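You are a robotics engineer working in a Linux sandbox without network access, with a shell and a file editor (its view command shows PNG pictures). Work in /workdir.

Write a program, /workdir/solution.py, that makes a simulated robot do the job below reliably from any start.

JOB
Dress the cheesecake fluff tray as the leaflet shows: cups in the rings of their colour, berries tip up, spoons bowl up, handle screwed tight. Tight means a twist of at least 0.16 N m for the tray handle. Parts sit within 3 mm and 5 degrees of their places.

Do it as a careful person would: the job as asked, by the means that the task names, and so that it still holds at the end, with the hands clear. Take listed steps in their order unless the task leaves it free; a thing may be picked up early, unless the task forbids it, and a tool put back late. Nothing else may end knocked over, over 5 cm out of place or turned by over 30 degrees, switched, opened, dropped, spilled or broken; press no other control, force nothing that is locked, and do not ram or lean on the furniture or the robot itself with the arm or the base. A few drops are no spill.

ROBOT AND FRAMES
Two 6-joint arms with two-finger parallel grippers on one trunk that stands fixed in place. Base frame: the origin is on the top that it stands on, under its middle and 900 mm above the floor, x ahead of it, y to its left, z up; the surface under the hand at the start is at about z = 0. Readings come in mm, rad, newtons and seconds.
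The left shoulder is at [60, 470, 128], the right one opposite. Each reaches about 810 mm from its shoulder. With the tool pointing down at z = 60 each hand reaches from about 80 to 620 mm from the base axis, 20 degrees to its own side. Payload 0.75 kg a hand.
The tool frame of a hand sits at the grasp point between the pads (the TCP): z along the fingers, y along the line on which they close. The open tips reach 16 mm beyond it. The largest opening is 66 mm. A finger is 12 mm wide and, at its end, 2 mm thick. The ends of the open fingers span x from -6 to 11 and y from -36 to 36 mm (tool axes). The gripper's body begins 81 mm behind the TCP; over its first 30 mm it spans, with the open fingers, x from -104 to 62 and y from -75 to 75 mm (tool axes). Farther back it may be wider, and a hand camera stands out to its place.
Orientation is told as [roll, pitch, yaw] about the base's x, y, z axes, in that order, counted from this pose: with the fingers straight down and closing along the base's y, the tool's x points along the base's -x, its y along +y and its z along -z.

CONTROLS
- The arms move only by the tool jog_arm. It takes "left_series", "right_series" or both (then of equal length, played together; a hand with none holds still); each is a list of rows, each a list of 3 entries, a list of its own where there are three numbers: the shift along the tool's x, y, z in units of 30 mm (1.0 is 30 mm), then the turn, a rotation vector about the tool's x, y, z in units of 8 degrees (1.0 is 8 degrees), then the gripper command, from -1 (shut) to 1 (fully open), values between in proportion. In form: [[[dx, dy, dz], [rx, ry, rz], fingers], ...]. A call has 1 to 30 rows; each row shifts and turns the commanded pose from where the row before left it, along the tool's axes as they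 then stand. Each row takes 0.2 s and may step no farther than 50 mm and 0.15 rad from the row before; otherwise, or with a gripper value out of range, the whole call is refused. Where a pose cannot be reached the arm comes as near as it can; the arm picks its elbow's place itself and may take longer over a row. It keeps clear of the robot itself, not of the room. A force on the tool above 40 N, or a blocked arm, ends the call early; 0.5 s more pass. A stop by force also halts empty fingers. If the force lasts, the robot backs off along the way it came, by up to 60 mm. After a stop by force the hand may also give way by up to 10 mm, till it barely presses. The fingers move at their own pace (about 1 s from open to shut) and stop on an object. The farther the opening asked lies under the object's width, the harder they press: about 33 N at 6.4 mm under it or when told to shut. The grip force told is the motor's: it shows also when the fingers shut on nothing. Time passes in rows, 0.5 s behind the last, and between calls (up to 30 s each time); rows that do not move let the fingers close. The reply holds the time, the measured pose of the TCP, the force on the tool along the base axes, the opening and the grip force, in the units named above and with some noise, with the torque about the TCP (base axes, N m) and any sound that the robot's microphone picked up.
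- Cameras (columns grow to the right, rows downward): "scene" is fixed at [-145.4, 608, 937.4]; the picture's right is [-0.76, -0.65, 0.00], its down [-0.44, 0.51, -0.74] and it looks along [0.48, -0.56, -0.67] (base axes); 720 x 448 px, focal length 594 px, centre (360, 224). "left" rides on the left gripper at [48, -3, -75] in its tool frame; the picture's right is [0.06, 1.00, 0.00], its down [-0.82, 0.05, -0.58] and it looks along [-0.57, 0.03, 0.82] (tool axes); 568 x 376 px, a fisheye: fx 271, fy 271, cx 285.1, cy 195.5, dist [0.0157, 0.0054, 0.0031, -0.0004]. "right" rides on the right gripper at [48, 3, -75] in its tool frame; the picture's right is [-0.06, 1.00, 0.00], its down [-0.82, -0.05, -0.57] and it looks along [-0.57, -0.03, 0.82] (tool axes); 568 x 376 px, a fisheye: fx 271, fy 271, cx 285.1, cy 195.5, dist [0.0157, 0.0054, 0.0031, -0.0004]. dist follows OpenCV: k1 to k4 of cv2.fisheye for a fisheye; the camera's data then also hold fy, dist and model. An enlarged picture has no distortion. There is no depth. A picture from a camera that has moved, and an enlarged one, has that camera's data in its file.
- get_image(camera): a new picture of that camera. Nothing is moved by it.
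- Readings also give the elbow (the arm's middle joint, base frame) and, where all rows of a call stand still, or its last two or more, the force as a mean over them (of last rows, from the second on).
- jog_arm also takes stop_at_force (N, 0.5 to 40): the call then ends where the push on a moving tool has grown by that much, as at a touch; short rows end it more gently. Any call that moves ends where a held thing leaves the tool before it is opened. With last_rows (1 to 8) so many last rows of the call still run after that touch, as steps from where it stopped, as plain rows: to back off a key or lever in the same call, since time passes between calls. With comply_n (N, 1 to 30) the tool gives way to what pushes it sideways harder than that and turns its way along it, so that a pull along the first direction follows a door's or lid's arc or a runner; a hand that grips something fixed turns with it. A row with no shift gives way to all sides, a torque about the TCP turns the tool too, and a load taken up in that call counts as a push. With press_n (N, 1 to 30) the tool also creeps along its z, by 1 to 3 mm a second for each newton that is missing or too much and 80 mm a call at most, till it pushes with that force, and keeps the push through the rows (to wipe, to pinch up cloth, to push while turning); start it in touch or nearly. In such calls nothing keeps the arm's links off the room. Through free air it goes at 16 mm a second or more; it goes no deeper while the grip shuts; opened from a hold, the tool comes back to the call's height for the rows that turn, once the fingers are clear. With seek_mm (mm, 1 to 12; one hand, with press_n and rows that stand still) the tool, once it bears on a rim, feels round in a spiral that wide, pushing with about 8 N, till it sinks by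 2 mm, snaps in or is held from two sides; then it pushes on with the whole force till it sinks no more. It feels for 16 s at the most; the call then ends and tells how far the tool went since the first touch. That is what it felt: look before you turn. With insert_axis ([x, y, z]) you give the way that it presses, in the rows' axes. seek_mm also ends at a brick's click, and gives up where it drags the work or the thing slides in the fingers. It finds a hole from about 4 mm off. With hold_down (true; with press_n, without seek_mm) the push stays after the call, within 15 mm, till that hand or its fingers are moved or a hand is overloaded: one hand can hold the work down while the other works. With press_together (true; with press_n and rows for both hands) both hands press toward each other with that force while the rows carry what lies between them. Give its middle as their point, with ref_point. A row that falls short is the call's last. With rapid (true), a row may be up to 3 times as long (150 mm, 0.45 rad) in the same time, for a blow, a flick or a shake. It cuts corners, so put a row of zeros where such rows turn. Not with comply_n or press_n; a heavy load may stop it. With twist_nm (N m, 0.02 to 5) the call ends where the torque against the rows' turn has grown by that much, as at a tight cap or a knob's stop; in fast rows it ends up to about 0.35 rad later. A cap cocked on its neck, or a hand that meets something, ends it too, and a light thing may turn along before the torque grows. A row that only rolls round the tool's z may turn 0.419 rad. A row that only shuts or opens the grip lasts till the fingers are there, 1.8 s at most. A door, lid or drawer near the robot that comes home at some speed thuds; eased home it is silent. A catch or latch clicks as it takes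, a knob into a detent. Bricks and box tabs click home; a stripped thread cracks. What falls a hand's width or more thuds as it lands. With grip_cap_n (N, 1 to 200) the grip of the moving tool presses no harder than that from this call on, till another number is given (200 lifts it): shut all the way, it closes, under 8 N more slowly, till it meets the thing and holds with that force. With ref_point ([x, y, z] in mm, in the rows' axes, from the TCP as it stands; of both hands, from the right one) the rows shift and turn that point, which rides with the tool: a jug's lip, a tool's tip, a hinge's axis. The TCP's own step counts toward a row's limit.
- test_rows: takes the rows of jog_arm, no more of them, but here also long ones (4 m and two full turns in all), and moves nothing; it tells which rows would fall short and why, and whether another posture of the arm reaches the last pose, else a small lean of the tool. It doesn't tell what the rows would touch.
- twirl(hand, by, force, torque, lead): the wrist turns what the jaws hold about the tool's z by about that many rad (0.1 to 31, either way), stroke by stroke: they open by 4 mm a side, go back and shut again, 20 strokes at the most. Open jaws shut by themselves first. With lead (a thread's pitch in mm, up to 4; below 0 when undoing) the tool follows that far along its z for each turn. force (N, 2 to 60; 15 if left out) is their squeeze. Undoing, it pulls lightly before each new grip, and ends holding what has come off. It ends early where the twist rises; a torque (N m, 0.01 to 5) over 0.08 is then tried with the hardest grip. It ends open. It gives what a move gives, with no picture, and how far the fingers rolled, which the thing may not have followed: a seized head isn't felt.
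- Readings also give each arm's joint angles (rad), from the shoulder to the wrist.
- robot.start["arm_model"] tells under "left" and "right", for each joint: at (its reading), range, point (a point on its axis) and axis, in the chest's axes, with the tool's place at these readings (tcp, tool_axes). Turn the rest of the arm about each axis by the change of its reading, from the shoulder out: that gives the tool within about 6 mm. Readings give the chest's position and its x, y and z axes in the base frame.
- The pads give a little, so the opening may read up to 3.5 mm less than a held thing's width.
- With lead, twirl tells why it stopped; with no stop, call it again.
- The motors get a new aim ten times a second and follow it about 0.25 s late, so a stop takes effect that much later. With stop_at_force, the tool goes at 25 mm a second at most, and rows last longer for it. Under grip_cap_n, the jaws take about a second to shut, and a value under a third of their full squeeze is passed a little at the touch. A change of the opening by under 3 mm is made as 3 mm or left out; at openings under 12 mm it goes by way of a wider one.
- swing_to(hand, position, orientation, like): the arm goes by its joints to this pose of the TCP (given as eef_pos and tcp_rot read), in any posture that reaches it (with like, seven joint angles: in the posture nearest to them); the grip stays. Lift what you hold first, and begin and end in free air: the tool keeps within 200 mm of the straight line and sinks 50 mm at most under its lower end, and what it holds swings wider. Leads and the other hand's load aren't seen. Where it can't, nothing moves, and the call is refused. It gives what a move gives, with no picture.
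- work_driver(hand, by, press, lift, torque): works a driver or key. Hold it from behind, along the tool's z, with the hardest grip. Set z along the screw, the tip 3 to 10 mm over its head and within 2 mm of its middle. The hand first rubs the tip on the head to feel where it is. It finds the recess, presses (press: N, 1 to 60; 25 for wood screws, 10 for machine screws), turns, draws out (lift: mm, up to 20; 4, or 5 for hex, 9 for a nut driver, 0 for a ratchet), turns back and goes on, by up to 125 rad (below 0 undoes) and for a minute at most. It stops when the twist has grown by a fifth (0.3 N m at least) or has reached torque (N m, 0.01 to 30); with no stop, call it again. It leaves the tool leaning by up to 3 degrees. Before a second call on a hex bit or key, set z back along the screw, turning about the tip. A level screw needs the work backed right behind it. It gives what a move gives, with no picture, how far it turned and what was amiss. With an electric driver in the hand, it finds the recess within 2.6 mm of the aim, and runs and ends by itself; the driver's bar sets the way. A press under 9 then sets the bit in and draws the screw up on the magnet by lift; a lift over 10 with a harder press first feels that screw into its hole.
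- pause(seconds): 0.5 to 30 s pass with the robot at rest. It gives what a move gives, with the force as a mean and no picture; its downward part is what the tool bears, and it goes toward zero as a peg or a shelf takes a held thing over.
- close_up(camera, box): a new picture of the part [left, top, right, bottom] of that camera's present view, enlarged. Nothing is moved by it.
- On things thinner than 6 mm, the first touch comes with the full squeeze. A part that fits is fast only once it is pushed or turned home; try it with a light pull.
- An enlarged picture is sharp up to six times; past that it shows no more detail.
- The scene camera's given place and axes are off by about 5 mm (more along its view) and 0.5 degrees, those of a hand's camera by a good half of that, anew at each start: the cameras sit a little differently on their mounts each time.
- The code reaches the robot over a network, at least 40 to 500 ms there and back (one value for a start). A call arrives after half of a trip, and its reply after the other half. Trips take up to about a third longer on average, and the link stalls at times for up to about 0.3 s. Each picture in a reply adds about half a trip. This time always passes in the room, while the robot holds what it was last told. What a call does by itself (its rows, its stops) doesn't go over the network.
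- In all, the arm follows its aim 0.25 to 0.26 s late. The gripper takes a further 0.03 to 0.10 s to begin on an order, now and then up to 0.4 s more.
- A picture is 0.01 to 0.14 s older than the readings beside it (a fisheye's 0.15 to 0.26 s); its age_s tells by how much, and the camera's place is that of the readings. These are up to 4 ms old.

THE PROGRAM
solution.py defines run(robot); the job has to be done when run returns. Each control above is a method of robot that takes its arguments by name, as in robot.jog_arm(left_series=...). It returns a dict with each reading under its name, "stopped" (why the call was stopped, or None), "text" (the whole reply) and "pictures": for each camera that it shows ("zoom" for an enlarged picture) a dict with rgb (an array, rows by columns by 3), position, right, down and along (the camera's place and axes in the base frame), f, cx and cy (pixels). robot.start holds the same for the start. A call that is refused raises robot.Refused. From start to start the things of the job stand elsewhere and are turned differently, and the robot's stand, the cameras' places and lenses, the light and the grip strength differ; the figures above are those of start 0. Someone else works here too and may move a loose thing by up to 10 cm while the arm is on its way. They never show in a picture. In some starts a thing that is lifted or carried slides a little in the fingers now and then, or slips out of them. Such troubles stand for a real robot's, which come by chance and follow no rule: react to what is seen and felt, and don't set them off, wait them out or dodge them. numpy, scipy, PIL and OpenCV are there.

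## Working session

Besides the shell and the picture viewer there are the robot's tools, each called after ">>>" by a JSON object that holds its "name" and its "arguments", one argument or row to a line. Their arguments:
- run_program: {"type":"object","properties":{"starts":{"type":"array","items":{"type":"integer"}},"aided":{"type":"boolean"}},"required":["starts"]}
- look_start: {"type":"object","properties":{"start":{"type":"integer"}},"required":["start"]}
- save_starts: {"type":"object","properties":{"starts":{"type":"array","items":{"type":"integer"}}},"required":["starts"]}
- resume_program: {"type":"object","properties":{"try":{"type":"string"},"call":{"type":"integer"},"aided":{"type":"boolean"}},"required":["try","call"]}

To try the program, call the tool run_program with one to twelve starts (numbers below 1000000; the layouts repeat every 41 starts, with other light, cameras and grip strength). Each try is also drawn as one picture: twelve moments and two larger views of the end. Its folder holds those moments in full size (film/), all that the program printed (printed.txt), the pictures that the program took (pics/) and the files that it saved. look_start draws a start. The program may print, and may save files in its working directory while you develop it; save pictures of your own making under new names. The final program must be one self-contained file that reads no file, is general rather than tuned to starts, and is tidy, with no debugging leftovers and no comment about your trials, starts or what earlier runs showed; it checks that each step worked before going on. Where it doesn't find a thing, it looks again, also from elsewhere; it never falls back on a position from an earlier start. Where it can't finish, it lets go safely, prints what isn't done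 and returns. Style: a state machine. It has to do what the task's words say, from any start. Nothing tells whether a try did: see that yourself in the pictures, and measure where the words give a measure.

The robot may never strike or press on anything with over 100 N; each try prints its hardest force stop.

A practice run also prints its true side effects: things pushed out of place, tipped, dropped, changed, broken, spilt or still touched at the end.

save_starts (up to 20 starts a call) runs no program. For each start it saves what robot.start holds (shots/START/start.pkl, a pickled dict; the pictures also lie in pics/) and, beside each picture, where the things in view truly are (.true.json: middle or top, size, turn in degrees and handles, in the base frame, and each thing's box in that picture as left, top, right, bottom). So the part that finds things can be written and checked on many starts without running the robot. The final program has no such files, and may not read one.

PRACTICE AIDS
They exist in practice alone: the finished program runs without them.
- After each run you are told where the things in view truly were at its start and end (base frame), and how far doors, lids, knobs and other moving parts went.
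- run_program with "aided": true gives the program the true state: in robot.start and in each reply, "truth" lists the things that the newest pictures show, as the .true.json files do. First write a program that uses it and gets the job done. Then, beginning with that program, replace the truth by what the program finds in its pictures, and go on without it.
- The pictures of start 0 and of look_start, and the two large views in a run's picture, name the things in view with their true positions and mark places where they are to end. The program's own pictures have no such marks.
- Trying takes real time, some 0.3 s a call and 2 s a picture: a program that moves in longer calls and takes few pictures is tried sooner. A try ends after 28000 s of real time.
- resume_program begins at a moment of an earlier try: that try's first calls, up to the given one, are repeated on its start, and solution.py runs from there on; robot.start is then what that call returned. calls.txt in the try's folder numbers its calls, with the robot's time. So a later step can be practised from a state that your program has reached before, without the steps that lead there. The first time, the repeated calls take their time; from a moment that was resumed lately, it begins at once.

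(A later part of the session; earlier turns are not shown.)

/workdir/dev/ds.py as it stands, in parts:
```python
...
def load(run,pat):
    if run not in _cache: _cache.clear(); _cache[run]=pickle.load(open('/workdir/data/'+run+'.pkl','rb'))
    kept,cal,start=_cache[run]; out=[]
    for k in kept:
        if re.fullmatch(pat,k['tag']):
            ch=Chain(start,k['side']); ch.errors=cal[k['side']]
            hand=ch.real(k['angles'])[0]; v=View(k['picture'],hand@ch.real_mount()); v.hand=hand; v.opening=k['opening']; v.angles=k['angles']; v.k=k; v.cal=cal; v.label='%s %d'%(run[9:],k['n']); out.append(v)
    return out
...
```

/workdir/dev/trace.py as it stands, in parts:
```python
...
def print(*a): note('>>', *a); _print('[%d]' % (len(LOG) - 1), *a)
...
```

```bash
cd /workdir && sed -n 380,731p src/70_job.py
```

```text
    def grip(self):
        """Takes the part and lifts it; by very little if it only has to be shifted in its seat."""
        part, arm = self.part, self.part.arm
        grasp, self.engaged = part.pose @ self.grasp, True
        arm.move(*part.way_in(grasp)[1:], stride=12)
        arm.settle(grasp, within=(0.7, 0.7, 1.2))
        arm.set_opening(0, part.force)
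        held = invert(arm.pose) @ part.pose
        self.held = shifted(held, [0, -apply(held @ self.grasp, PINCH)[1], 0])
        slight = part.seat and part.seat.offset is not None
        if part.seat:
            part.seat.vacate()
        if not part.widths[0] < arm.opening < part.widths[1]:
            self.held = None
            self.lose(part)
            raise Trouble("the fingers did not close on the %s" % part.name)
        if slight:
            return self.touch_down
        arm.move(arm.aimed(shifted(grasp, UP * part.lift)), stride=10)
        return self.carry

    def holds(self):
        return self.held is not None and self.part.arm.opening > self.part.widths[0] / 2

    def check_hold(self):
        if not self.holds():
            raise Trouble("the fingers do not hold the %s" % self.part.name)

    def carry(self):
        """Brings the part over its goal and aims it there, from high and again from low."""
        part, arm = self.part, self.part.arm
        self.check_hold()
        if not self.try_go(arm, shifted(self.goal, UP * part.over) @ invert(self.held)):
            return self.set_aside if self.seat else self.let_go
        if not self.seat:
            return self.let_go
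        if not self.aim() and part.stands_alone:
            print("The %s is not in the fingers as it was taken." % part.name)
            return self.set_aside
        self.hold_at(part.low, (1.2, 1.2, 3.0))
        self.aim()
        return self.lower

    def aim(self):
        """Sees how the part sits in the fingers and where its seat lies. Tells whether the part was made out."""
        part, arm, seat = self.part, self.part.arm, self.seat
        self.check_hold()
        view = self.picture_of(arm.pose @ self.held)
        pose, pinch = view.hand @ self.held, frame(apply(view.hand, PINCH))
        doubt = covariance(*part.slide, rot(UP * bearing(facing(view.hand))))
        fits = (Fit(view, [(part.shape, pose)], pinch, doubt * growth ** 2, self.table.solids(part))
                for growth in (1.0, 2.5))
        fit = next((fit for fit in fits if fit.score > part.sure), None)
        if fit:
            self.held = invert(view.hand) @ fit.pose @ invert(pinch) @ pose
        seen = self.sight_seat(seat, view if isinstance(part, Cup) else arm.look(), not self.tray_confirmed)
        aside = part.probe * (0, 1, -1, 2, -2)[seat.blocked % 5] * facing(view.hand)
        self.goal = frame(apply(seen, self.table.spot(seat)) + seat.bias + aside, self.goal[:3, :3])
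        return fit is not None

    def hold_at(self, height, within):
        """Brings the part's foot to rest at a height over its goal."""
        arm, foot = self.part.arm, self.held[:3, 3]
        target = shifted(self.goal, UP * height) @ invert(self.held)
        if np.linalg.norm(arm.miss(target, foot) / within) > 1:
            arm.move(arm.aimed(target, foot), stride=12)
            arm.settle(target, foot, within)

    def sink_to(self, height):
        """Lowers the part slowly toward a height over its goal. Tells how far above that it stays."""
        arm, foot = self.part.arm, self.held[:3, 3]
        target = shifted(self.goal, UP * height) @ invert(self.held)
        arm.move(arm.aimed(target, foot), stride=4.5, free=False)
        return arm.miss(target, foot)[2]

    def lower(self):
        """Lowers the part into its seat, and makes sure that it goes in."""
        part = self.part
        self.hold_at(part.low, (0.6, 0.6, 2.5))
        for height in np.linspace(part.low, part.near, 2 + int(part.low / 20))[1:]:
            if self.sink_to(height) > 3.5:
                self.seat.blocked += 1
                raise Trouble("the %s does not go into its seat" % part.name)
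        return self.touch_down

    def touch_down(self):
        """Trues the part up just over its place and sets it down; a berry again if the hand drifts on the way."""
        part, arm, foot = self.part, self.part.arm, self.held[:3, 3]
        put = shifted(self.goal, UP * part.near) @ invert(self.held)
        for _ in range(3 if isinstance(part, Berry) else 1):
            arm.settle(put, foot, (0.5, 0.9, 2.5) if part.stand else (0.7, 0.7, 1.8), tries=4, free=False)
            for step in range(4 if part.stand else 1):
                if self.sink_to(part.depth - 3 * step) > 1.6:
                    break
            if span(apply(arm.pose, foot), self.goal[:3, 3]) < 0.9:
                break
        if part.stand:
            arm.move(shifted(arm.pose, -UP * 0.3), free=False)
        return self.release

    def release(self):
        part, seat = self.part, self.seat
        self.check_hold()
        part.pose = self.table.seated(seat, self.goal)
        seat.take(part)
        seat.put = invert(self.table.tray) @ part.arm.pose @ self.held, invert(self.held)
        self.unseen.add(type(part))
        self.open_and_withdraw()
        return self.check

    def open_and_withdraw(self):
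        part, arm = self.part, self.part.arm
        self.held, self.engaged = None, False
        self.barred.clear()
        arm.set_opening(part.opening)
        arm.move(*part.way_in(arm.pose)[1::-1], stride=12)

    def check(self):
        """Looks whether the part sits as it should; if not it is taken up again."""
        part, seat = self.part, self.seat
        wide = part.arm.look()
        view = wide if isinstance(part, Cup) else self.picture_of(part.pose)
        if self.judge(seat, [view.moved(invert(self.sight_seat(seat, wide)))], bool(part.stand))[0] < part.sure:
            self.lose(part)
        self.tray_confirmed = False
        return self.choose

    def judge(self, seat, views, closely):
        """Notes whether pictures in the tray's frame show a seat's part well placed.

        Gives the score of its fit and how much of it the pictures should show.
        """
        part, table = seat.part, self.table
        place, others = table.seated(seat, part.pose), table.solids(part)
        pose = likeliest(views, part.shape, part.rests(place), others, 1.2)
        pose, score, shown = observe(views, [(part.shape, pose)], pose, covariance(*part.play), others, (0.4, 0.001))
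        if score > part.sure:
            offset, standing = part.offset(pose, upright(place)), lean(pose) < np.radians(4.2)
            seat.done = standing and np.linalg.norm(offset) < (part.tolerance if closely else 7.0)
            seat.offset = offset if closely and standing and part.stands_alone and seat.put and not seat.done else None
            if not part.stand and (closely or not seat.done):
                part.pose = upright(pose) if standing else pose
            if not seat.done:
                print("The %s sits %.1f mm off." % (seat, np.linalg.norm(offset)))
            if part.stand and not seat.done:
                seat.bias = np.clip(seat.bias + 0.5 * unit(offset), -1.2, 1.2)
        return score, shown

    def inspect(self):
        """Looks the whole tray over from both sides, and reopens the seats whose parts do not sit right."""
        table, moves, views = self.table, [], {Cup: [], Spoon: [], Handle: []}
        self.inspections += 1
        centre = table.tray[:3, 3]
        spoons = [seat.part for seat in table.seats if seat.part and seat.kind is Spoon]
        for arm in sorted(self.arms, key=lambda arm: span(arm.pose[:3, 3], centre)):
            point = centre + UP * 60 + 30 * unit((arm.chain.shoulder - centre) * [1, 1, 0])
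            stations = [(40, 5, 180), (-20, 5, 180)]
            if spoons:
                askew = wrap(2 * (bearing(spoons[0].pose[:3, 1]) - bearing(point - arm.chain.shoulder))) / 2
                stations.append((arm.sign * np.degrees(askew), 45, 230))
            for station in stations:
                view = arm.look() if self.face(arm, point, *station) else None
                seen = table.sight_tray(view, centre, cups=False) if view else None
                if seen is not None:
                    moves.append(difference(seen @ table.tray, table.tray))
                    views[Cup if station[1] < 45 else Handle].append(view.moved(invert(seen)))
                    views[Spoon] += [arm.look_at(SPOON.corners(spoon.pose), 25).moved(invert(seen))
                                     for spoon in spoons if station[1] == 45]
        if len(views[Cup]) < 2:
            raise TrayMoved("the tray is not where it was")
        views[Berry], views[Handle] = views[Cup], views[Handle] + views[Cup]
        for seat in table.seats:
            if seat.part:
                score, shown = self.judge(seat, views[seat.kind], closely=True)
                if shown > 0.6 and score < 0.75 * seat.kind.sure:
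                    self.lose(seat.part)
        self.tight = self.tight and table.screwed_down()
        creep = np.median(moves, 0) * [1, 1, 0, 0, 0, 1]
        if np.linalg.norm(creep[:3]) + TRAY_RADIUS * abs(creep[5]) > 2.5:
            table.move_tray(nudge(table.tray, creep))
        self.unseen.clear()
        return self.choose

    # ---- the handle

    def screw(self):
        """Turns the handle down with a light grip, stroke by stroke, then tightens it with a firm one."""
        part, arm = self.part, self.part.arm
        self.call_in(arm)
        self.unseen.add(Handle)
        arm.set_opening(part.opening)
        azimuth, tilt = bearing(part.pose[:3, 3] - arm.chain.shoulder), np.radians(part.tilts[0])
        self.go(arm, part.way_in(hand_at(apply(part.pose, UP * part.pinch), azimuth, tilt))[0])
        knob = apply(self.sight_seat(self.seat, arm.look()), self.table.spot(self.seat)) + UP * (part.pinch - 2)

        def cone(*angles):
            return [hand_at(knob, azimuth + np.radians(angle), tilt) for angle in angles]

        angle, self.engaged = 0, True
        arm.move(*part.way_in(*cone(angle))[1:], stride=12)
        for stroke in range(18):
            arm.move(*cone(*np.arange(angle, 55, 10), 55))
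            arm.settle(*cone(55), within=(0.7, 0.7, 2.0), tries=3)
            angle = -55
            arm.set_opening(0, 8 if stroke < 11 else 200)
            if not 24 < arm.opening < part.widths[1]:
                raise Trouble("the fingers did not close on the handle's knob")
            if stroke < 11:
                arm.move(*cone(*np.arange(50, -56, -5)), free=False)
            else:
                for angle in range(45, -56, -10):
                    arm.move(*cone(angle + 5, angle), free=False)
                    self.tight = arm.twist() > (0.27 if stroke < 14 else 0.22)
                    if self.tight:
                        break
            if self.tight:
                break
            arm.set_opening(part.opening)
        self.open_and_withdraw()
        return self.choose

    # ---- when something goes wrong

    def lose(self, part):
        print("The %s is not where it should be." % part.name)
        if part.seat:
            part.seat.vacate()
        part.lost = True

    def search(self):
        """Looks for a part that is not where it was: round that place first, then along the whole board."""
        part, table = self.part, self.table
        regions = [(part.middle, 150)] + sorted([(table.tray[:3, 3] + [0, aside, 0], 190) for aside in (0, -260, 260)],
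                                                key=lambda region: span(region[0], part.middle))
        centre, reach = regions[part.searches % len(regions)]
        centre, part.searches = np.r_[centre[:2], DECK], part.searches + 1
        arms = self.by_distance(centre)[:1 + (span(centre, table.tray[:3, 3]) < 200)]
        views = [view for arm in arms
                 for view in self.watch(arm, centre, [(45, 18, 260), (0, 5, 260), (-45, 18, 260)])]
        self.roll_call(views)
        for score, pose in table.find_anywhere(part, views, centre, reach)[:3] if views else []:
            if score > 0.7 * part.sure and self.examine(pose):
                self.barred.clear()
                break
        return self.choose

    def examine(self, pose):
        """Takes a closer look for the lost part, or another of its kind, about this pose. Tells if it is there."""
        part, table = self.part, self.table
        middle, views = apply(pose, UP * part.shape.height / 2), []
        for arm in self.by_distance(middle)[:1 + table.on_tray(middle)]:
            views += [arm.look_at(part.shape.corners(pose), 25)
                      for station in ((50, 30, 190), (0, 5, 190), (-45, 30, 190)) if self.face(arm, middle, *station)]
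        found = table.rate(type(part), views, [pose], tipped=True)
        if found and isinstance(part, Berry):
            found = table.rate(Berry, views, [table.turn_berry(views, apply(found[0][1], UP * part.waist))], True)
        if not found or found[0][0] < part.sure:
            return False
        pose = table.at_rest(part.shape, found[0][1])
        if isinstance(part, Cup):
            hue = tint(views, apply(pose, FLUFF * [0.5, 0.5, 0.8]))
            part = min((cup for cup in table.parts if cup.lost and isinstance(cup, Cup)),
                       key=lambda cup: np.linalg.norm(hue - FLAVOURS[cup.flavour]))
        part.pose, part.lost, part.searches = pose, False, 0
        for seat in table.seats:
            if table.is_open(seat, part) and not part.tipped and np.linalg.norm(pose[:3, 3] - table.spot(seat)) < 8:
                seat.take(part)
                seat.done, part.pose = True, table.seated(seat, pose)
                self.unseen.add(seat.kind)
        return True

    def locate_tray(self):
        """Finds the tray anew with a free hand."""
        table = self.table
        arms = self.arms if self.held is None else [self.other(self.part.arm)]
        centre = table.tray[:3, 3]
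        views = self.watch(arms[0], centre, [(20, 15, 280)])
        if not any(table.sight_tray(view, centre, cups=False) is not None for view in views):
            table.move_tray(turned_like(self.find_tray(arms), table.tray))
        self.tray_confirmed = True
        self.barred.clear()
        if self.held is None:
            return self.choose
        self.call_in(self.part.arm)
        self.goal = frame(table.spot(self.seat), self.goal[:3, :3])
        return self.carry

    def set_aside(self):
        """Finds a free place on the board for the part in the hand."""
        part, grasp = self.part, invert(self.held)
        goal = self.best_goal(part.arm, grasp, None, self.standing_goals(part.arm, grasp))
        if goal is None:
            return self.let_go
        self.seat, self.goal = None, goal
        return self.carry

    def let_go(self):
        """Lowers the part straight down till it rests on something, and leaves it to be looked at anew."""
        part, arm = self.part, self.part.arm
        self.goal = arm.pose @ self.held
        drop = part.shape.corners(self.goal)[:, 2].min() - BOARD
        with suppress(Trouble):
            for height in np.r_[np.arange(-5, -drop, -5), -drop - 1.5]:
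                if not self.holds() or self.sink_to(height) > 3.2:
                    break
        part.pose, part.lost = arm.pose @ self.held, True
        self.open_and_withdraw()
        return self.choose

    def recover(self):
        """Backs away from whatever went wrong, and tries again."""
        if self.table is None or not self.table.parts:
            return self.survey if self.surveys < self.SURVEYS else self.finish
        part, arm = self.part, self.part.arm
        if self.holds():
            part.attempts += 1
            if part.attempts > self.ATTEMPTS + 3:
                return self.let_go
            arm.move(shifted(arm.pose, UP * 15), stride=10, free=False)
            if self.seat and part.attempts > self.ATTEMPTS:
                return self.set_aside
            return self.locate_tray if self.tray_doubted else self.carry
        at_tray = self.engaged and span(arm.pose[:3, 3], self.table.tray[:3, 3]) < TRAY_RADIUS + part.shape.height
        if self.held is not None:
            now = arm.pose @ self.held
            back = (part.pose[:3, 3] - now[:3, 3]) * [1, 1, 0]
            part.pose, part.lost = shifted(now, unit(back) * min(60, np.linalg.norm(back))), True
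        if self.engaged:
            self.open_and_withdraw()
        if self.tray_doubted:
            return self.locate_tray
        return self.inspect if at_tray and self.inspections < self.INSPECTIONS else self.choose

    def finish(self):
        """Lets go of anything still held and takes the hands clear."""
        with suppress(Trouble):
            if self.held is not None:
                self.let_go()
            elif self.engaged:
                self.open_and_withdraw()
        for arm in self.arms:
            with suppress(Trouble):
                self.park(arm)

    def report(self):
        seats = self.table.seats if self.table else []
        undone = [str(seat) for seat in seats if not seat.done] + ["tightening the handle"] * (not self.tight)
        print("Not done: %s." % ", ".join(undone if seats else ["anything"]) if undone else "The tray is dressed.")


def run(robot):
    Job(robot).run()
```

```bash
cd /workdir && ls dev data && cat dev/bori2.py | head -120 && cat dev/bori3.py dev/bori4.py
```

```text
data:
019_start2.pkl
019_start4.pkl
019_start8.pkl
019_start9.pkl
020_start1.pkl
020_start10.pkl
020_start11.pkl
020_start3.pkl
020_start4.pkl
020_start5.pkl
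020_start6.pkl
020_start7.pkl
berryC.npy
bshape.pkl

dev:
a1.py
a2.py
a3.py
a4.py
a5.py
a6.py
a7.py
a8.py
a9.py
base.py
berr.py
bori.py
bori2.py
bori3.py
bori4.py
bplace.py
brel.py
brel2.py
bseq.py
bseq2.py
bshape.py
bshape2.py
bshape3.py
build.sh
bview.py
cal.py
cam.py
drop_a.py
drops.py
dry.py
ds.py
e1.py
e2.py
e3.py
ed.py
f1.py
f2.py
ft.py
j5.py
kin.py
kv.py
lint.py
lv.py
mc.py
mk.sh
mkds.py
mont.py
moved.py
nt.sh
o1.py
o2.py
p.sh
pics.py
pnp.py
pnp_006_start0.pkl
pnp_006_start2.pkl
pnp_008_start0.pkl
py.sh
r4.py
r5.py
reach_key.py
replay0.py
rz.py
s009.py
scores.py
scr.py
seq.py
show.py
sl.py
snap.py
sol.py
sp.py
spgrip.py
sppitch.py
spseq.py
t1.py
t2.py
tap.py
tl.py
tr.py
trace.py
x1.py
x2.py
x3.py
x3b.py
x4.py
x5.py
x6.py
x7.py
x8.py
z8.pkl
from snap import *
def pics(r,a,b,name=None): return [r.view(n) for n in range(a,b+1) if r.log[n]['name'] in ((name,) if name else ('get_image','close_up'))]
def planes(view,point,others):
    """tangent planes of red patch"""
    sight=unit(point-view.eye); u=unit(np.cross(sight,view.pose[:3,0])); K=36
    spokes=around(K)[:,:2]@np.array([u,np.cross(sight,u)])
    radii=np.arange(4,22,0.25)
    pts=point+radii[None,:,None]*spokes[:,None]
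    px,shown=in_sight(view,pts)
    if not hasattr(view,'red'): view.red=red_mask(view)
    red=view.colours(px,view.red)
    inside=np.cumprod(red>0.5,1)
    k=inside.sum(1)
    ok=(k>0)&(k<len(radii)-1)
    kk=np.clip(k,0,len(radii)-1)
    rim=pts[np.arange(K),kk]-0.125*spokes
    ok&=shown[np.arange(K),np.minimum(kk+3,len(radii)-1)]
    for shape,pose in others:
        if in_the_way(view.eye,rim+3*sight*0,pose[:3,3]+pose[:3,2]*shape.height/2,np.hypot(shape.radius,shape.height/2)+2):
            far=rim+(60*unit(rim-view.eye) if shape.red else -8*sight)
            ok&=~shape.hides(*(apply(invert(pose),p) for p in (view.eye,far)),1.0)
    n=unit(np.cross(np.roll(rim,1,0)-view.eye,np.roll(rim,-1,0)-view.eye)); n*=np.sign(np.sum(n*spokes,1))[:,None]
    ok&=np.roll(ok,1)&np.roll(ok,-1)
    return n[ok],np.sum(n*rim,1)[ok],rim[ok]
AX=np.array([on_side(az,ang)[:,2] for ang in np.radians(np.arange(0,181,10)) for az in np.linspace(0,2*np.pi,1+int(35*np.sin(ang)),endpoint=False)])
def axis(views,point,others,cam=0.7,iters=2):
    for it in range(iters):
        P=[planes(v,point,others) for v in views]; N=np.vstack([p[0] for p in P]); D=np.concatenate([p[1] for p in P])
        if len(N)<10: return point,np.zeros(len(AX))+9,0
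        A=np.zeros((len(N),4+3*len(P))); A[:,:3]=N; A[:,3]=1; i=0
        for k,p in enumerate(P): A[i:i+len(p[0]),4+3*k:7+3*k]=p[0]; i+=len(p[0])
        cs=AX@N.T; sn=np.sqrt(np.maximum(1-cs**2,0))
        h=(sn[...,None]*BERRY.radii+cs[...,None]*(BERRY.heights-13)).max(-1)
        b=D-N@point-h; prior=np.diag(np.r_[np.full(3,1e-3),3/0.5**2,np.full(3*len(P),3/cam**2)])
        w=np.ones_like(b)
        for _ in range(4):
            x=np.linalg.solve(np.einsum('an,ni,nj->aij',w,A,A,optimize=True)+prior,((w*b)@A)[...,None])[...,0]
            res=b-x@A.T; w=1/(1+(res/1.0)**2)
        cost=(np.log1p(res**2).sum(1)+np.einsum('ai,ij,aj->a',x,prior,x))/len(N)
        k=cost.argmin(); point=point+x[k,:3]
    return point,cost,len(N)
def show(tag,views,point,others):
    pt,c,n=axis(views,np.array(point,float),others); L=np.degrees(np.arccos(AX[:,2])).round(); k=c.argmin()
    print(tag,pt,n,'best %d@%d %.2f |'%(L[k],np.degrees(bearing(AX[k])),c[k]),' '.join('%d:%.2f'%(a,c[L==a].min()) for a in (0,20,40,60,90,110,140,180)))
    return L[k],c[k],c[0]
if __name__=='__main__':
    r=Run('024_start7')
    for n0,a,b,c in ((435,442,447,(285,-222,77)),(1117,1132,1145,(405,15,146))):
        j=r.job(n0,'search'); show(n0,pics(r,a,b),c,j.table.solids())
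    S=r.states('search')
    for n0,c in zip([n for n in S if 570<n<700],[(310,-228),(262,-178),(318,-253),(315,-228),(314,-254)]):
        j=r.job(n0,'search'); end=[x[0] for x in r.snaps if x[0]>n0][0]; show(n0,pics(r,n0,end,'close_up'),(*c,77),j.table.solids())
    for n0 in r.states('inspect'):
        if not 700<n0<1100: continue
        j=r.job(n0,'inspect'); end=[x[0] for x in r.snaps if x[0]>n0][0]; V=pics(r,n0+1,end,'get_image')
        V=[v.moved(invert(j.table.sight_tray(v,j.table.tray[:3,3],cups=False))) for v in V]
        for s in j.table.seats[12:18]:
            if s.part: show('%d %s'%(n0,j.table.spot(s)[:2].round()),V,s.part.pose[:3,3]+UP*13,j.table.solids(s.part))
    r=Run('024_start2'); j=r.job(501,'search'); show(501,pics(r,515,527),(318,-35,146),j.table.solids())
from bori2 import *
C=np.load('/workdir/data/berryC.npy'); LZ=np.array([0,2.6,8.6,14.6,21.1,26.6,30.6,31.9])
th=np.arange(24)*np.pi/12; F=np.stack([np.ones(24)]+[f(k*th) for k in range(1,4) for f in (np.cos,np.sin)],1)
PT=((C@F.T)[...,None]*heading(th)+(LZ[:,None,None]-13)*UP).reshape(-1,3).astype(np.float32)
RS=np.array([on_side(az,ang)@rot(UP*sp) for ang in np.radians(np.arange(0,181,12)) for az in np.linspace(0,2*np.pi,1+int(27*np.sin(ang)),endpoint=False) for sp in np.arange(12)*np.pi/6])
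LE=np.degrees(np.arccos(RS[:,2,2])).round()
def turn(views,point,others,cam=0.7,iters=2,S=0.6,grow=0.25):
    for it in range(iters):
        P=[planes(v,point,others) for v in views]; N=np.vstack([p[0] for p in P]); D=np.concatenate([p[1] for p in P])
        if len(N)<10: return point,np.zeros(len(RS))+9,0
        A=np.zeros((len(N),4+3*len(P))); A[:,:3]=N; A[:,3]=1; i=0
        for k,p in enumerate(P): A[i:i+len(p[0]),4+3*k:7+3*k]=p[0]; i+=len(p[0])
        R=RS if it else RS[::13]
        h=np.array([((N@r).astype(np.float32)@PT.T).max(1) for r in R])
        b=D-N@point-h; prior=np.diag(np.r_[np.full(3,1e-3),3/grow**2,np.full(3*len(P),2/cam**2)])
        G=np.linalg.solve(A.T@A+prior,A.T); x=b@G.T
        for _ in range(6):
            res=b-x@A.T; x=(b-res*(1-1/(1+(res/(1.5*S))**2)))@G.T
        res=b-x@A.T
        cost=(np.log1p((res/S)**2).sum(1)+np.einsum('ai,ij,aj->a',x,prior,x))/len(N)
        k=cost.argmin(); point=point+x[k,:3]
    return point,cost,len(N)
def show(tag,views,point,others,brief=False):
    pt,c,n=turn(views,np.array(point,float),others); k=c.argmin()
    if brief: return '%d:%.2f/%.2f'%(LE[k],c[k],c[LE==0].min())
    print(tag,pt,n,'best %d@%d %.2f |'%(LE[k],np.degrees(bearing(RS[k][:,2])),c[k]),' '.join('%d:%.2f'%(a,c[LE==a].min()) for a in (0,24,48,72,96,120,144,180)))
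if __name__=='__main__':
    r=Run('024_start7')
    for n0,a,b,c in ((435,442,447,(285,-222,77)),(1117,1132,1145,(405,15,146))):
        j=r.job(n0,'search'); show(n0,pics(r,a,b),c,j.table.solids())
    S=r.states('search')
    for n0,c in zip([n for n in S if 570<n<700],[(310,-228),(262,-178),(318,-253),(315,-228),(314,-254)]):
        j=r.job(n0,'search'); end=[x[0] for x in r.snaps if x[0]>n0][0]; show(n0,pics(r,n0,end,'close_up'),(*c,77),j.table.solids())
    r2=Run('024_start2'); j=r2.job(501,'search'); show(501,pics(r2,515,527),(318,-35,146),j.table.solids()); del r2
    for name in ('024_start7','024_start3','024_start4','024_start5','024_start6','024_start10','024_start12'):
      r=Run(name)
      for n0 in r.states('inspect'):
        if name[-1]=='7' and not 700<n0<1050 or name[-1]!='7' and n0!=r.states('inspect')[-1]: continue
        j=r.job(n0,'inspect'); end=[x[0] for x in r.snaps if x[0]>n0][0]; V=pics(r,n0+1,end,'get_image')
        V=[v.moved(invert(j.table.sight_tray(v,j.table.tray[:3,3],cups=False))) for v in V]
        print(name,n0,[show('',V,s.part.pose[:3,3]+UP*13,j.table.solids(s.part),True) for s in j.table.seats[12:18] if s.part],flush=True)
from bori3 import *
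import bori3,bori2
PAR={}
def mask(view):
    rgb=cv2.GaussianBlur(view.rgb,(0,0),0.6); L=np.log(rgb+PAR['eps']); f=L[...,0]-L[...,1]-PAR['gb']*np.maximum(L[...,1]-L[...,2],0)
    m=np.clip((f-PAR['lo'])/0.6,0,1); size=2*int(view.focal/100)+1
    return cv2.morphologyEx(m,cv2.MORPH_CLOSE,cv2.getStructuringElement(cv2.MORPH_ELLIPSE,(size,size)))
def planes(view,point,others):
    sight=unit(point-view.eye); u=unit(np.cross(sight,view.pose[:3,0])); K=36
    spokes=around(K)[:,:2]@np.array([u,np.cross(sight,u)])
    radii=np.arange(7,23,0.25)
    pts=point+radii[None,:,None]*spokes[:,None]
    px,shown=in_sight(view,pts)
    key=tuple(PAR.values())
    if view.fields.get('k')!=key: view.red=mask(view); view.fields['k']=key
    red=view.colours(px,view.red)
    if PAR['mode']==0: k=np.cumsum(red-0.5,1).argmax(1); st=np.ones(K)
    else:
        g=-gaussian_filter1d(red,PAR['mode'],axis=1,order=1); tot=np.cumsum(red-0.4,1); g=g+0.004*(tot-tot.max(1,keepdims=True)); k=g.argmax(1)
    ok=(k>2)&(k<len(radii)-3)
    rim=pts[np.arange(K),k]
    ok&=shown[np.arange(K),np.minimum(k+6,len(radii)-1)]
    for shape,pose in others:
        if in_the_way(view.eye,rim,pose[:3,3]+pose[:3,2]*shape.height/2,np.hypot(shape.radius,shape.height/2)+2+60*shape.red):
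            far=rim+(60*unit(rim-view.eye) if shape.red else -8*sight)
            ok&=~shape.hides(*(apply(invert(pose),p) for p in (view.eye,far)),1.5)
    n=unit(np.cross(np.roll(rim,1,0)-view.eye,np.roll(rim,-1,0)-view.eye)); n*=np.sign(np.sum(n*spokes,1))[:,None]
    ok&=np.roll(ok,1)&np.roll(ok,-1)
    return n[ok],np.sum(n*rim,1)[ok],rim[ok]
bori3.planes=planes
if __name__=='__main__':
    cases=[]
    def slim(V):
        for v in V: v.truth=None
        return V
    for name in ('024_start7','024_start4','024_start6','024_start12'):
      r=Run(name)
      for n0 in r.states('inspect'):
        if name[-1]=='7' and not 950<n0<1000 or name[-1]!='7' and n0!=r.states('inspect')[-2]: continue
        j=r.job(n0,'inspect'); end=[x[0] for x in r.snaps if x[0]>n0][0]; V=pics(r,n0+1,end,'get_image')
        V=[v.moved(invert(j.table.sight_tray(v,j.table.tray[:3,3],cups=False))) for v in V]
        for i,s in enumerate(j.table.seats[12:18]):
            if s.part and not(name[-1]=='7' and n0>980 and i<5): cases.append((name[-1]=='7' and i==5,V,s.part.pose[:3,3]+UP*13,j.table.solids(s.part)))
      if name[-1]=='7':
        cases.append((True,pics(r,1132,1145),np.array((405,15,146.)),r.job(1117,'search').table.solids()))
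        cases.append((False,pics(r,442,447),np.array((285,-222,77.)),r.job(435,'search').table.solids()))
    del r
    for eps,gb,lo,mode in ((8,0,.35,0),(8,1,.2,0),(15,.7,.15,0),(8,0,.35,3),(8,1,.2,3),(15,.7,.15,3)):
        PAR.update(eps=eps,gb=gb,lo=lo,mode=mode); up=[];tl=[]
        for t,V,pt,o in cases:
            _,c,n=turn(V,pt,o); (tl if t else up).append((c[LE<=12].min(),c[LE>=36].min()))
        up=np.array(up); print(PAR,'cost %.2f'%np.median(up[:,0]),'ratio',np.sort(up[:,1]/up[:,0])[[0,1,2,5,12]].round(2).tolist(),'tilted',[round(b/a,2) for a,b in tl],flush=True)
```

```bash
cd /workdir && cat dev/trace.py dev/drop_a.py dev/mc.py dev/snap.py dev/ed.py dev/py.sh dev/p.sh dev/build.sh
```

```text
# ---- development only: tracing
import pickle as _pickle, traceback as _tb, time as _time, io as _io
np.set_printoptions(precision=1, suppress=True, linewidth=220)
LOG = []; NOTES = []; SNAPS = []; T0 = _time.time()
class Tap:
    def __init__(s, robot): s.robot = robot; s.Refused = robot.Refused; s.start = s.strip('start', {}, robot.start, _time.time())
    def strip(s, name, k, r, t):
        r = dict(r)
        if name not in ('get_image', 'close_up', 'start'): r['pictures'] = {}
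        LOG.append(dict(name=name, args=k, reply=r, t0=t - T0, t1=_time.time() - T0, cpu=_time.process_time())); r = dict(r); r.pop('truth', None); return r
    def __getattr__(s, name):
        def call(**k): t = _time.time(); return s.strip(name, k, getattr(s.robot, name)(**k), t)
        return call
def note(*a):
    NOTES.append((len(LOG) - 1, ' '.join(str(np.round(x, 2)) if isinstance(x, (float, np.floating)) else str(x) for x in a)))
    with open('notes.txt', 'a') as f: f.write('%d %s\n' % NOTES[-1])
_print = print
def print(*a): note('>>', *a); _print('[%d]' % (len(LOG) - 1), *a)
def truth_near(name, p):
    for e in reversed(LOG):
        if e['name'] in ('get_image', 'close_up'):
            T = [t for t in e['reply'].get('truth') or [] if t['name'].endswith(name)]
            t = min(T, key=lambda t: np.linalg.norm(t['centre'] - p)) if T else None
            return t if t and np.linalg.norm(t['centre'] - p) < 25 else None
FITS = []; _init = Fit.__init__
def _fit(s, view, parts, pose, doubt, others=()):
    _init(s, view, parts, pose, doubt, others)
    if STATE[0] not in ('survey', 'search'):
        o = s.outline(); FITS.append(dict(n=view.n, state=STATE[0], pixels=o.pixels, score=s.score))
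        if STATE[0] != 'roll': note('   fit', len(parts), '%.2f/%.2f' % (s.score, s.shown), difference(s.pose, pose) * [1, 1, 1, 57, 57, 57])
Fit.__init__ = _fit; STATE = ['']
_view = Arm._view
def _v(s, picture):
    v = _view(s, picture); v.n = len(LOG) - 1; LOG[-1]['view'] = dict(pose=v.pose, hand=v.hand, opening=v.opening, state=STATE[0], side=s.side, angles=v.angles); return v
Arm._view = _v
class _Snap(_pickle.Pickler):
    def persistent_id(s, o):
        if isinstance(o, Tap): return ('robot',)
        if isinstance(o, View): return ('view', getattr(o, 'n', None))
        if isinstance(o, (Shape, type)):
            for k, v in globals().items():
                if v is o and not k.startswith('_'): return ('global', k)
        if isinstance(o, dict) and 'pictures' in o: return ('reply', {k: v for k, v in o.items() if k != 'pictures'})
    def reducer_override(s, o):
        if type(o).__module__ == __name__ and not isinstance(o, type): return object.__new__, (type(o),), o.__dict__
        return NotImplemented
def _snap(job, name):
    f = _io.BytesIO(); _Snap(f).dump(job); SNAPS.append((len(LOG) - 1, name, f.getvalue()))
def _wrap(name):
    f = getattr(Job, name)
    def g(job):
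        STATE[0] = name; p = job.part; _snap(job, name); t = _time.process_time()
        note(name, p.name if p and name == 'approach' else '', p.pose[:3, 3] if p and name in ('approach', 'search') else '', '@%d' % (_time.time() - T0) if name in ('approach', 'finish', 'screw') else '')
        r = f(job); p = job.part; dt = _time.process_time() - t
        if dt > 4: note('   cpu', dt)
        if name == 'survey': note('   tray', job.table.tray[:3, 3], [s.flavour for s in job.table.seats[:6]], ' '.join('%s%s(%d,%d%s)' % (q.name[:2], (q.flavour or '')[:1].upper(), *q.pose[:2, 3], ',%d/%.1f' % (np.degrees(bearing(q.pose[:3, 0])), np.degrees(q.pose[1, 2])) if q.stand else '') for q in job.table.parts))
        if name in ('grip',): note('   width', p.arm.opening, p.arm.reply[p.arm.side + '_grip_force'], 'tilt', np.degrees(np.arccos(-p.arm.pose[2, 2])))
        if name == 'touch_down' and job.held is not None: d = difference(p.arm.pose @ job.held, job.goal); note('   miss', d * [1, 1, 1, 57, 57, 57], p.arm.reply[p.arm.side + '_contact_force'])
        if name in ('check', 'search', 'approach'):
            t = truth_near(p.name, p.middle); note('   believed', p.middle, 'true', t and (t['centre'], t['yaw'], t['tilt']))
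        return r
    g.__name__ = name; setattr(Job, name, g)
for _n in 'survey glance approach grip carry lower touch_down release check screw search recover finish inspect set_aside let_go locate_tray'.split():
    if hasattr(Job, _n): _wrap(_n)
_judge = Job.judge
def _j(job, seat, views, closely):
    p = seat.part; st = STATE[0]; STATE[0] = 'search' if st == 'inspect' else st; _observe = observe; got = []
    def ob(*a, **k): got.append(_observe(*a, **k)); return got[-1]
    globals()['observe'] = ob
    try: r = _judge(job, seat, views, closely)
    finally: globals()['observe'] = _observe; STATE[0] = st
    pose, score, _ = got[0]; t = truth_near(p.name, p.middle); m = UP * p.shape.height / 2
    note('   judge', p.name[:2], job.table.spot(seat)[:2].round(), '%.2f' % score, apply(pose, m) - job.table.spot(seat) - m, '%.1f' % np.degrees(lean(pose)), 'true', t and (*t['centre'], t['tilt']))
    return r
Job.judge = _j
_roll = Job.roll_call
def _r(job, views, *a):
    st = STATE[0]; STATE[0] = 'roll'; _observe = observe; got = []
    def ob(*a, **k): got.append((a[1][0][1][:3, 3], _observe(*a, **k))); return got[-1][1]
    globals()['observe'] = ob
    try: r = _roll(job, views, *a)
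    finally: globals()['observe'] = _observe; STATE[0] = st
    note('   roll', ' '.join('%.2f/%.1f' % g[1:] for p, g in got if g[2] > 0.5)); return r
Job.roll_call = _r
_examine = Job.examine
def _e(job, pose):
    r = _examine(job, pose); m = UP * job.part.shape.height / 2
    note('   examine', apply(pose, m), '%.0f' % np.degrees(lean(pose)), '->', r and (job.part.lost, job.part.middle, round(np.degrees(lean(job.part.pose))), round(np.degrees(bearing(job.part.pose[:3, 2]))))); return r
Job.examine = _e
_any = Table.find_anywhere
def _a(table, *a):
    r = _any(table, *a); note('   candidates', ' '.join('%.2f(%d,%d,%d|%d)' % (s, *p[:3, 3], np.degrees(lean(p))) for s, p in r[:4])); return r
Table.find_anywhere = _a
DROPS = {}
_carry = Job.carry
def carry(job):
    p = job.part; k = DROPS.get(p.name)
    if k is not None and job.seat:
        DROPS[p.name] = k - 1
        if k == 0:
            arm = p.arm; room = Room(BOARD, job.table.posts(p)); sp = np.vstack([hand_spheres(arm.opening), carried(job.held, p.spheres())])
            way = [arm.pose] + (room.route(arm, shifted(job.goal, UP * p.over) @ invert(job.held), sp) or [])
            steps = [(i, q) for i, (a, b) in enumerate(zip(way, way[1:])) for q in between(a, b, 10)]
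            i, q = steps[int(RNG.uniform(0.05, 1) * len(steps))]
            arm.move(*way[1:i + 1], q); arm.set_opening(min(65, arm.opening + 9), 200); arm.set_opening(0, 200)
            raise Trouble('TEST drop at %s' % (arm.pose @ job.held)[:3, 3])
    return _carry(job)
Job.carry = carry
def epilogue(job, tap):
    pass
def prologue(job, tap):
    pass
def run(robot):
    tap = Tap(robot); job = Job(tap)
    global RNG; RNG = np.random.default_rng(int(np.asarray(robot.start['pictures']['scene']['rgb'], int).sum()))
    try: prologue(job, tap); job.run(); epilogue(job, tap)
    except BaseException: print(_tb.format_exc()[-1500:])
    _pickle.dump((LOG, FITS, SNAPS), open('log.pkl', 'wb'))
    W = {}
    for e in LOG: W.setdefault(e['name'], []).append(e['t1'] - e['t0'])
    print('wall %d cpu %d' % (_time.time() - T0, _time.process_time()), {k: (len(v), round(sum(v))) for k, v in W.items()})


def prologue(job, tap):
    DROPS['berry'] = int(RNG.integers(0, 6))
from dry import *
import copy as cp
def fresh(name,upto):
    """job with the first `upto` seats filled"""
    r=Run(name); j=upgrade(r.job(r.states('approach')[0],'approach'))
    for s in j.table.seats[:upto]:
        p=max([p for p in j.table.parts if j.table.is_open(s,p)],key=lambda p:p.pose[0,3]); p.pose=j.table.seated(s,p.pose); s.take(p); s.done=True
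    JOB[0]=j
    for a in j.arms: j.park(a)
    return j
def clone(j):
    memo={id(j.robot):j.robot}; 
    for k,v in vars(sol).items():
        if isinstance(v,Shape): memo[id(v)]=v
    for a in j.arms: memo[id(a.lens)]=a.lens
    return cp.deepcopy(j,memo)
def strewn(j,kind,rng,where):
    t=j.table; p=[p for p in t.parts if type(p) is kind and not p.seat][0]; p.lost=True
    while True:
        c=where(rng,t); ang=np.radians({Berry:108,Cup:87,Handle:88,Spoon:90}[kind])
        pose=p.shape.resting(on_side(rng.uniform(0,7),ang),c); pts=p.shape.corners(pose)
        if any(s.holds(apply(invert(q),pts)).any() or (s.glass and s.glass.holds(apply(invert(q),pts)).any()) for s,q in t.solids() if s not in(PLATE,RING) or c[2]<DECK): continue
        if c[2]<DECK-1 and (np.linalg.norm(pts[:,:2]-t.tray[:2,3],axis=1)<TRAY_RADIUS).any(): continue
        p.pose,p.lost=pose,False; return p
deck=lambda lo,hi:lambda rng,t:t.tray[:3,3]*[1,1,0]+heading(rng.uniform(0,7))*np.sqrt(rng.uniform(lo**2,hi**2))+UP*DECK
board=lambda y0,y1:lambda rng,t:np.array([rng.uniform(195,465),t.tray[1,3]+rng.uniform(y0,y1),BOARD])
if __name__=='__main__':
    mode=sys.argv[1]; N=int(sys.argv[2]) if len(sys.argv)>2 else 0; rng=np.random.default_rng(1)
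    for name in ('023_start8','023_start7'):
        if mode=='reseat':
            base=fresh(name,19); base.tight=True
            for k in range(6,12):
                j=clone(base); s=j.table.seats[k]; s.done=False; out,t=dry(j); print(name[-1],s.place[:2].round(),'%.0fs'%t,out)
            continue
        kind,upto,where={'inner':(Berry,15,deck(20,72)),'outer':(Berry,15,deck(85,116)),'berry':(Berry,12,board(-370,150)),'cup':(Cup,3,board(-100,370)),
           'cupdeck':(Cup,2,deck(0,110)),'handle':(Handle,18,board(-370,0)),'spoon':(Spoon,8,board(-370,100))}[mode]
        base=fresh(name,upto)
        for i in range(N):
            j=clone(base); p=strewn(j,kind,rng,where); c=p.middle-j.table.tray[:3,3]; az=np.degrees(bearing(p.pose[:3,2]))
            for q in j.table.parts:
                if q is not p and not q.seat: q.attempts=99
            out,t=dry(j,lambda j:p.seat is not None); print(name[-1],'OK ' if p.seat else 'BAD',c[:2].round(),'r%d az%d'%(np.hypot(*c[:2]),az),'%.0fs'%t,' | '.join(out)[:150],flush=True)
import sys,pickle,io,os,time,numpy as np,cv2
sys.path.insert(0,'/workdir/dev'); import sol; from sol import *
from mont import montage
from ds import canvas,dots,crop
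from ft import draw
np.set_printoptions(precision=1,suppress=True,linewidth=200)
class Run:
    def __init__(s,name):
        import glob; d=glob.glob('/workdir/runs/'+name+'*')[0]; f=d+'/log2.pkl' if os.path.exists(d+'/log2.pkl') else d+'/log.pkl'
        s.log,s.fits,s.snaps=pickle.load(open(f,'rb')); s.name=name
    def view(s,n):
        e=s.log[n]; pic=list(e['reply']['pictures'].values())[0]; v=View(pic,e['view']['pose']); v.__dict__.update(e['view']); v.n=n; v.truth=e['reply'].get('truth'); v.label='%s %d'%(s.name,n); return v
    def job(s,n,state=None,k=-1):
        n,name,data=[x for x in s.snaps if x[0]==n and state in (None,x[1])][k]
        class Rb:
            class Refused(Exception): pass
            start=s.log[0]['reply']; i=n
            def __getattr__(r,name):
                def call(**k):
                    Rb.i+=1
                    while name in('get_image','close_up') and s.log[Rb.i]['name'] not in ('get_image','close_up'): Rb.i+=1
                    if name not in('get_image','close_up') and s.log[Rb.i]['name'] in ('get_image','close_up'):
                        Rb.i-=1
                    return s.log[Rb.i]['reply']
                return call
        rb=Rb()
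        class U(pickle.Unpickler):
            def persistent_load(u,p):
                if p[0]=='robot': return rb
                if p[0]=='view': return s.view(p[1]) if p[1] is not None else View(s.log[0]['reply']['pictures']['left'],np.eye(4))
                if p[0]=='global': return getattr(sol,p[1])
                return p[1]
        return U(io.BytesIO(data)).load()
    def states(s,name): return [n for n,x,_ in s.snaps if x==name]
    def shown(s,n,scale=1.5,cropit=True):
        v=s.view(n); im=canvas(v,scale); P=[]
        for f,c in zip([f for f in s.fits if f['n']==n],[(0,255,0),(255,0,255),(255,255,0),(0,128,255)]*9): dots(im,f['pixels'],scale,c,.8); P.append(f['pixels'])
        cv2.putText(im,str(n),(5,15),0,.5,(0,255,255)); return im
def sub(path, old, new):
    path='/workdir/'+path; s=open(path).read(); assert s.count(old)==1,(path,old[:80],s.count(old)); open(path,'w').write(s.replace(old,new))
def cut(path, start, end, new):
    path='/workdir/'+path; s=open(path).read(); assert s.count(start)==1,(path,start,s.count(start)); i=s.index(start); j=s.index(end,i+1) if end else len(s); open(path,'w').write(s[:i]+new+s[j:])
#!/bin/bash
# py.sh script : run with dev on the path, library rebuilt
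cd /workdir; cat src/[0-9]*.py > dev/sol.py; PYTHONPATH=/workdir/dev:$PYTHONPATH exec python3 "$@"
#!/bin/bash
cd /workdir; OMP_NUM_THREADS=1 OPENBLAS_NUM_THREADS=1 PYTHONPATH=/workdir/dev:$PYTHONPATH exec python3 "$@"
#!/bin/bash
# build.sh [extra files]  -> solution.py ; also dev/sol.py (library without extras)
cd /workdir; cat src/[0-9]*.py > dev/sol.py; cat src/[0-9]*.py "$@" > solution.py; python3 -m py_compile solution.py && rm -rf __pycache__
```

```bash
cd /workdir && python3 -c "
import numpy as np
np.set_printoptions(precision=2,suppress=True)
C=np.load('data/berryC.npy'); print(C); print(C/C[:,:1])" && cat dev/dry.py && ls runs
```

```text
[[ 7.92  0.19  0.37  0.73 -0.14  0.1  -0.08]
 [11.74  0.27  0.46  0.9  -0.27  0.13 -0.27]
 [14.12  0.34  0.4   0.84 -0.29  0.16 -0.39]
 [13.39  0.07  0.05  0.7  -0.33  0.11 -0.31]
 [11.26 -0.2  -0.24  0.45 -0.25  0.06 -0.33]
 [ 8.   -0.48 -0.36  0.32 -0.23 -0.02 -0.29]
 [ 3.64 -0.32 -0.12  0.15 -0.28 -0.02 -0.12]
 [ 0.77 -0.03  0.02  0.   -0.08  0.    0.01]]
[[ 1.    0.02  0.05  0.09 -0.02  0.01 -0.01]
 [ 1.    0.02  0.04  0.08 -0.02  0.01 -0.02]
 [ 1.    0.02  0.03  0.06 -0.02  0.01 -0.03]
 [ 1.    0.01  0.    0.05 -0.02  0.01 -0.02]
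 [ 1.   -0.02 -0.02  0.04 -0.02  0.01 -0.03]
 [ 1.   -0.06 -0.04  0.04 -0.03 -0.   -0.04]
 [ 1.   -0.09 -0.03  0.04 -0.08 -0.   -0.03]
 [ 1.   -0.04  0.02  0.   -0.11  0.    0.02]]
"""kinematic dry run of the state machine from a snapshot: beliefs are the truth"""
from snap import *
import sol,builtins
LOGS=[]
def _move(arm,*poses,stride=25.0,free=True):
    path=arm.trace(poses,stride)
    if path is None: raise Trouble('cannot reach')
    arm.angles=path[-1]; arm.rows=getattr(arm,'rows',0)+len(path)
def _open(arm,opening,force=200):
    arm.opening=opening if opening else np.mean(JOB[0].part.widths)+(3 if isinstance(JOB[0].part,Handle) else 0)
Arm.move=_move; Arm.set_opening=_open; Arm.look=lambda a:None; Arm.look_at=lambda a,*k:None; Arm.twist=lambda a:1.0
Job.sight_part=lambda j,v:True; Job.roll_call=lambda j,*a:True; Job.sight_seat=lambda j,*a:np.eye(4)
def _aim(j): j.goal=frame(j.table.spot(j.seat),j.goal[:3,:3]); return True
def _check(j): j.seat.done=True; return j.choose
def _inspect(j): j.unseen.clear(); return j.choose
def _search(j):
    p=j.part; p.lost=False; p.pose=upright(p.pose) if lean(p.pose)<.3 else p.pose; j.barred.clear(); return j.choose
def _screw(j): j.tight=True; return j.choose
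Job.aim=_aim; Job.check=_check; Job.inspect=_inspect; Job.search=_search; Job.screw=_screw
JOB=[None]
def upgrade(j):
    for p in j.table.parts: p.opening=p.openings[0]
    for s in j.table.seats:
        s.put=getattr(s,'put',None)
        if s.kind is Berry: s.place[2]=Table.DISH-Table.WELL
    return j
def dry(j,stop=lambda j:False,limit=400):
    JOB[0]=j; state=j.choose; out=[]; t=time.process_time(); tag=''
    for _ in range(limit):
        name=state.__name__; t0=time.process_time()
        if name=='choose' and stop(j): break
        try: state=state()
        except Trouble as e: out.append('!%s:%s'%(name,e)); j.troubles+=1; state=j.recover
        p=j.part
        if name=='approach' and state.__name__!='grip': out.append('barred(%s %.0fs)'%(p.name,time.process_time()-t0))
        if name=='approach': dt=time.process_time()-t0
        if name=='grip': tag='%s%s t%d o%d j%.2f'%(p.name[:2],p.arm.side[0].upper(),np.degrees(np.arctan2((p.pose@j.grasp)[:3,2]@facing(p.pose@j.grasp),-(p.pose@j.grasp)[2,2])),p.opening,p.arm.angles[4])+(' %.0fs'%dt if dt>3 else '')
        if name=='touch_down': out.append(tag+' T%d s%.2f'%(np.degrees(np.arctan2(p.arm.pose[:3,2]@facing(p.arm.pose),-p.arm.pose[2,2])),p.arm.chain.strain(p.arm.pose)))
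        if name=='let_go': out.append(tag+(' laid' if p.tipped else ' stood'))
        if not state: break
    return out,time.process_time()-t
if __name__=='__main__':
    for name in sys.argv[1:]:
        r=Run(name); j=upgrade(r.job(r.states('approach')[0],'approach'))
        out,t=dry(j); print(name,'%.0fs'%t,sum(s.done for s in j.table.seats),' | '.join(out))
002_start1
004_start0
005_start0
006_start0
006_start2
007_start0
008_start0
009_start0
010_start0
011_start0
012_start0
013_start0
014_start0
015_start0
016_start0
017_start0
018_start0
019_start2
019_start4
019_start8
019_start9
020_start1
020_start10
020_start11
020_start3
020_start4
020_start5
020_start6
020_start7
021_start0
022_start1
022_start2
022_start3
022_start4
023_start10
023_start2
023_start5
023_start6
023_start7
023_start8
024_start10
024_start12
024_start2
024_start3
024_start4
024_start5
024_start6
024_start7
```

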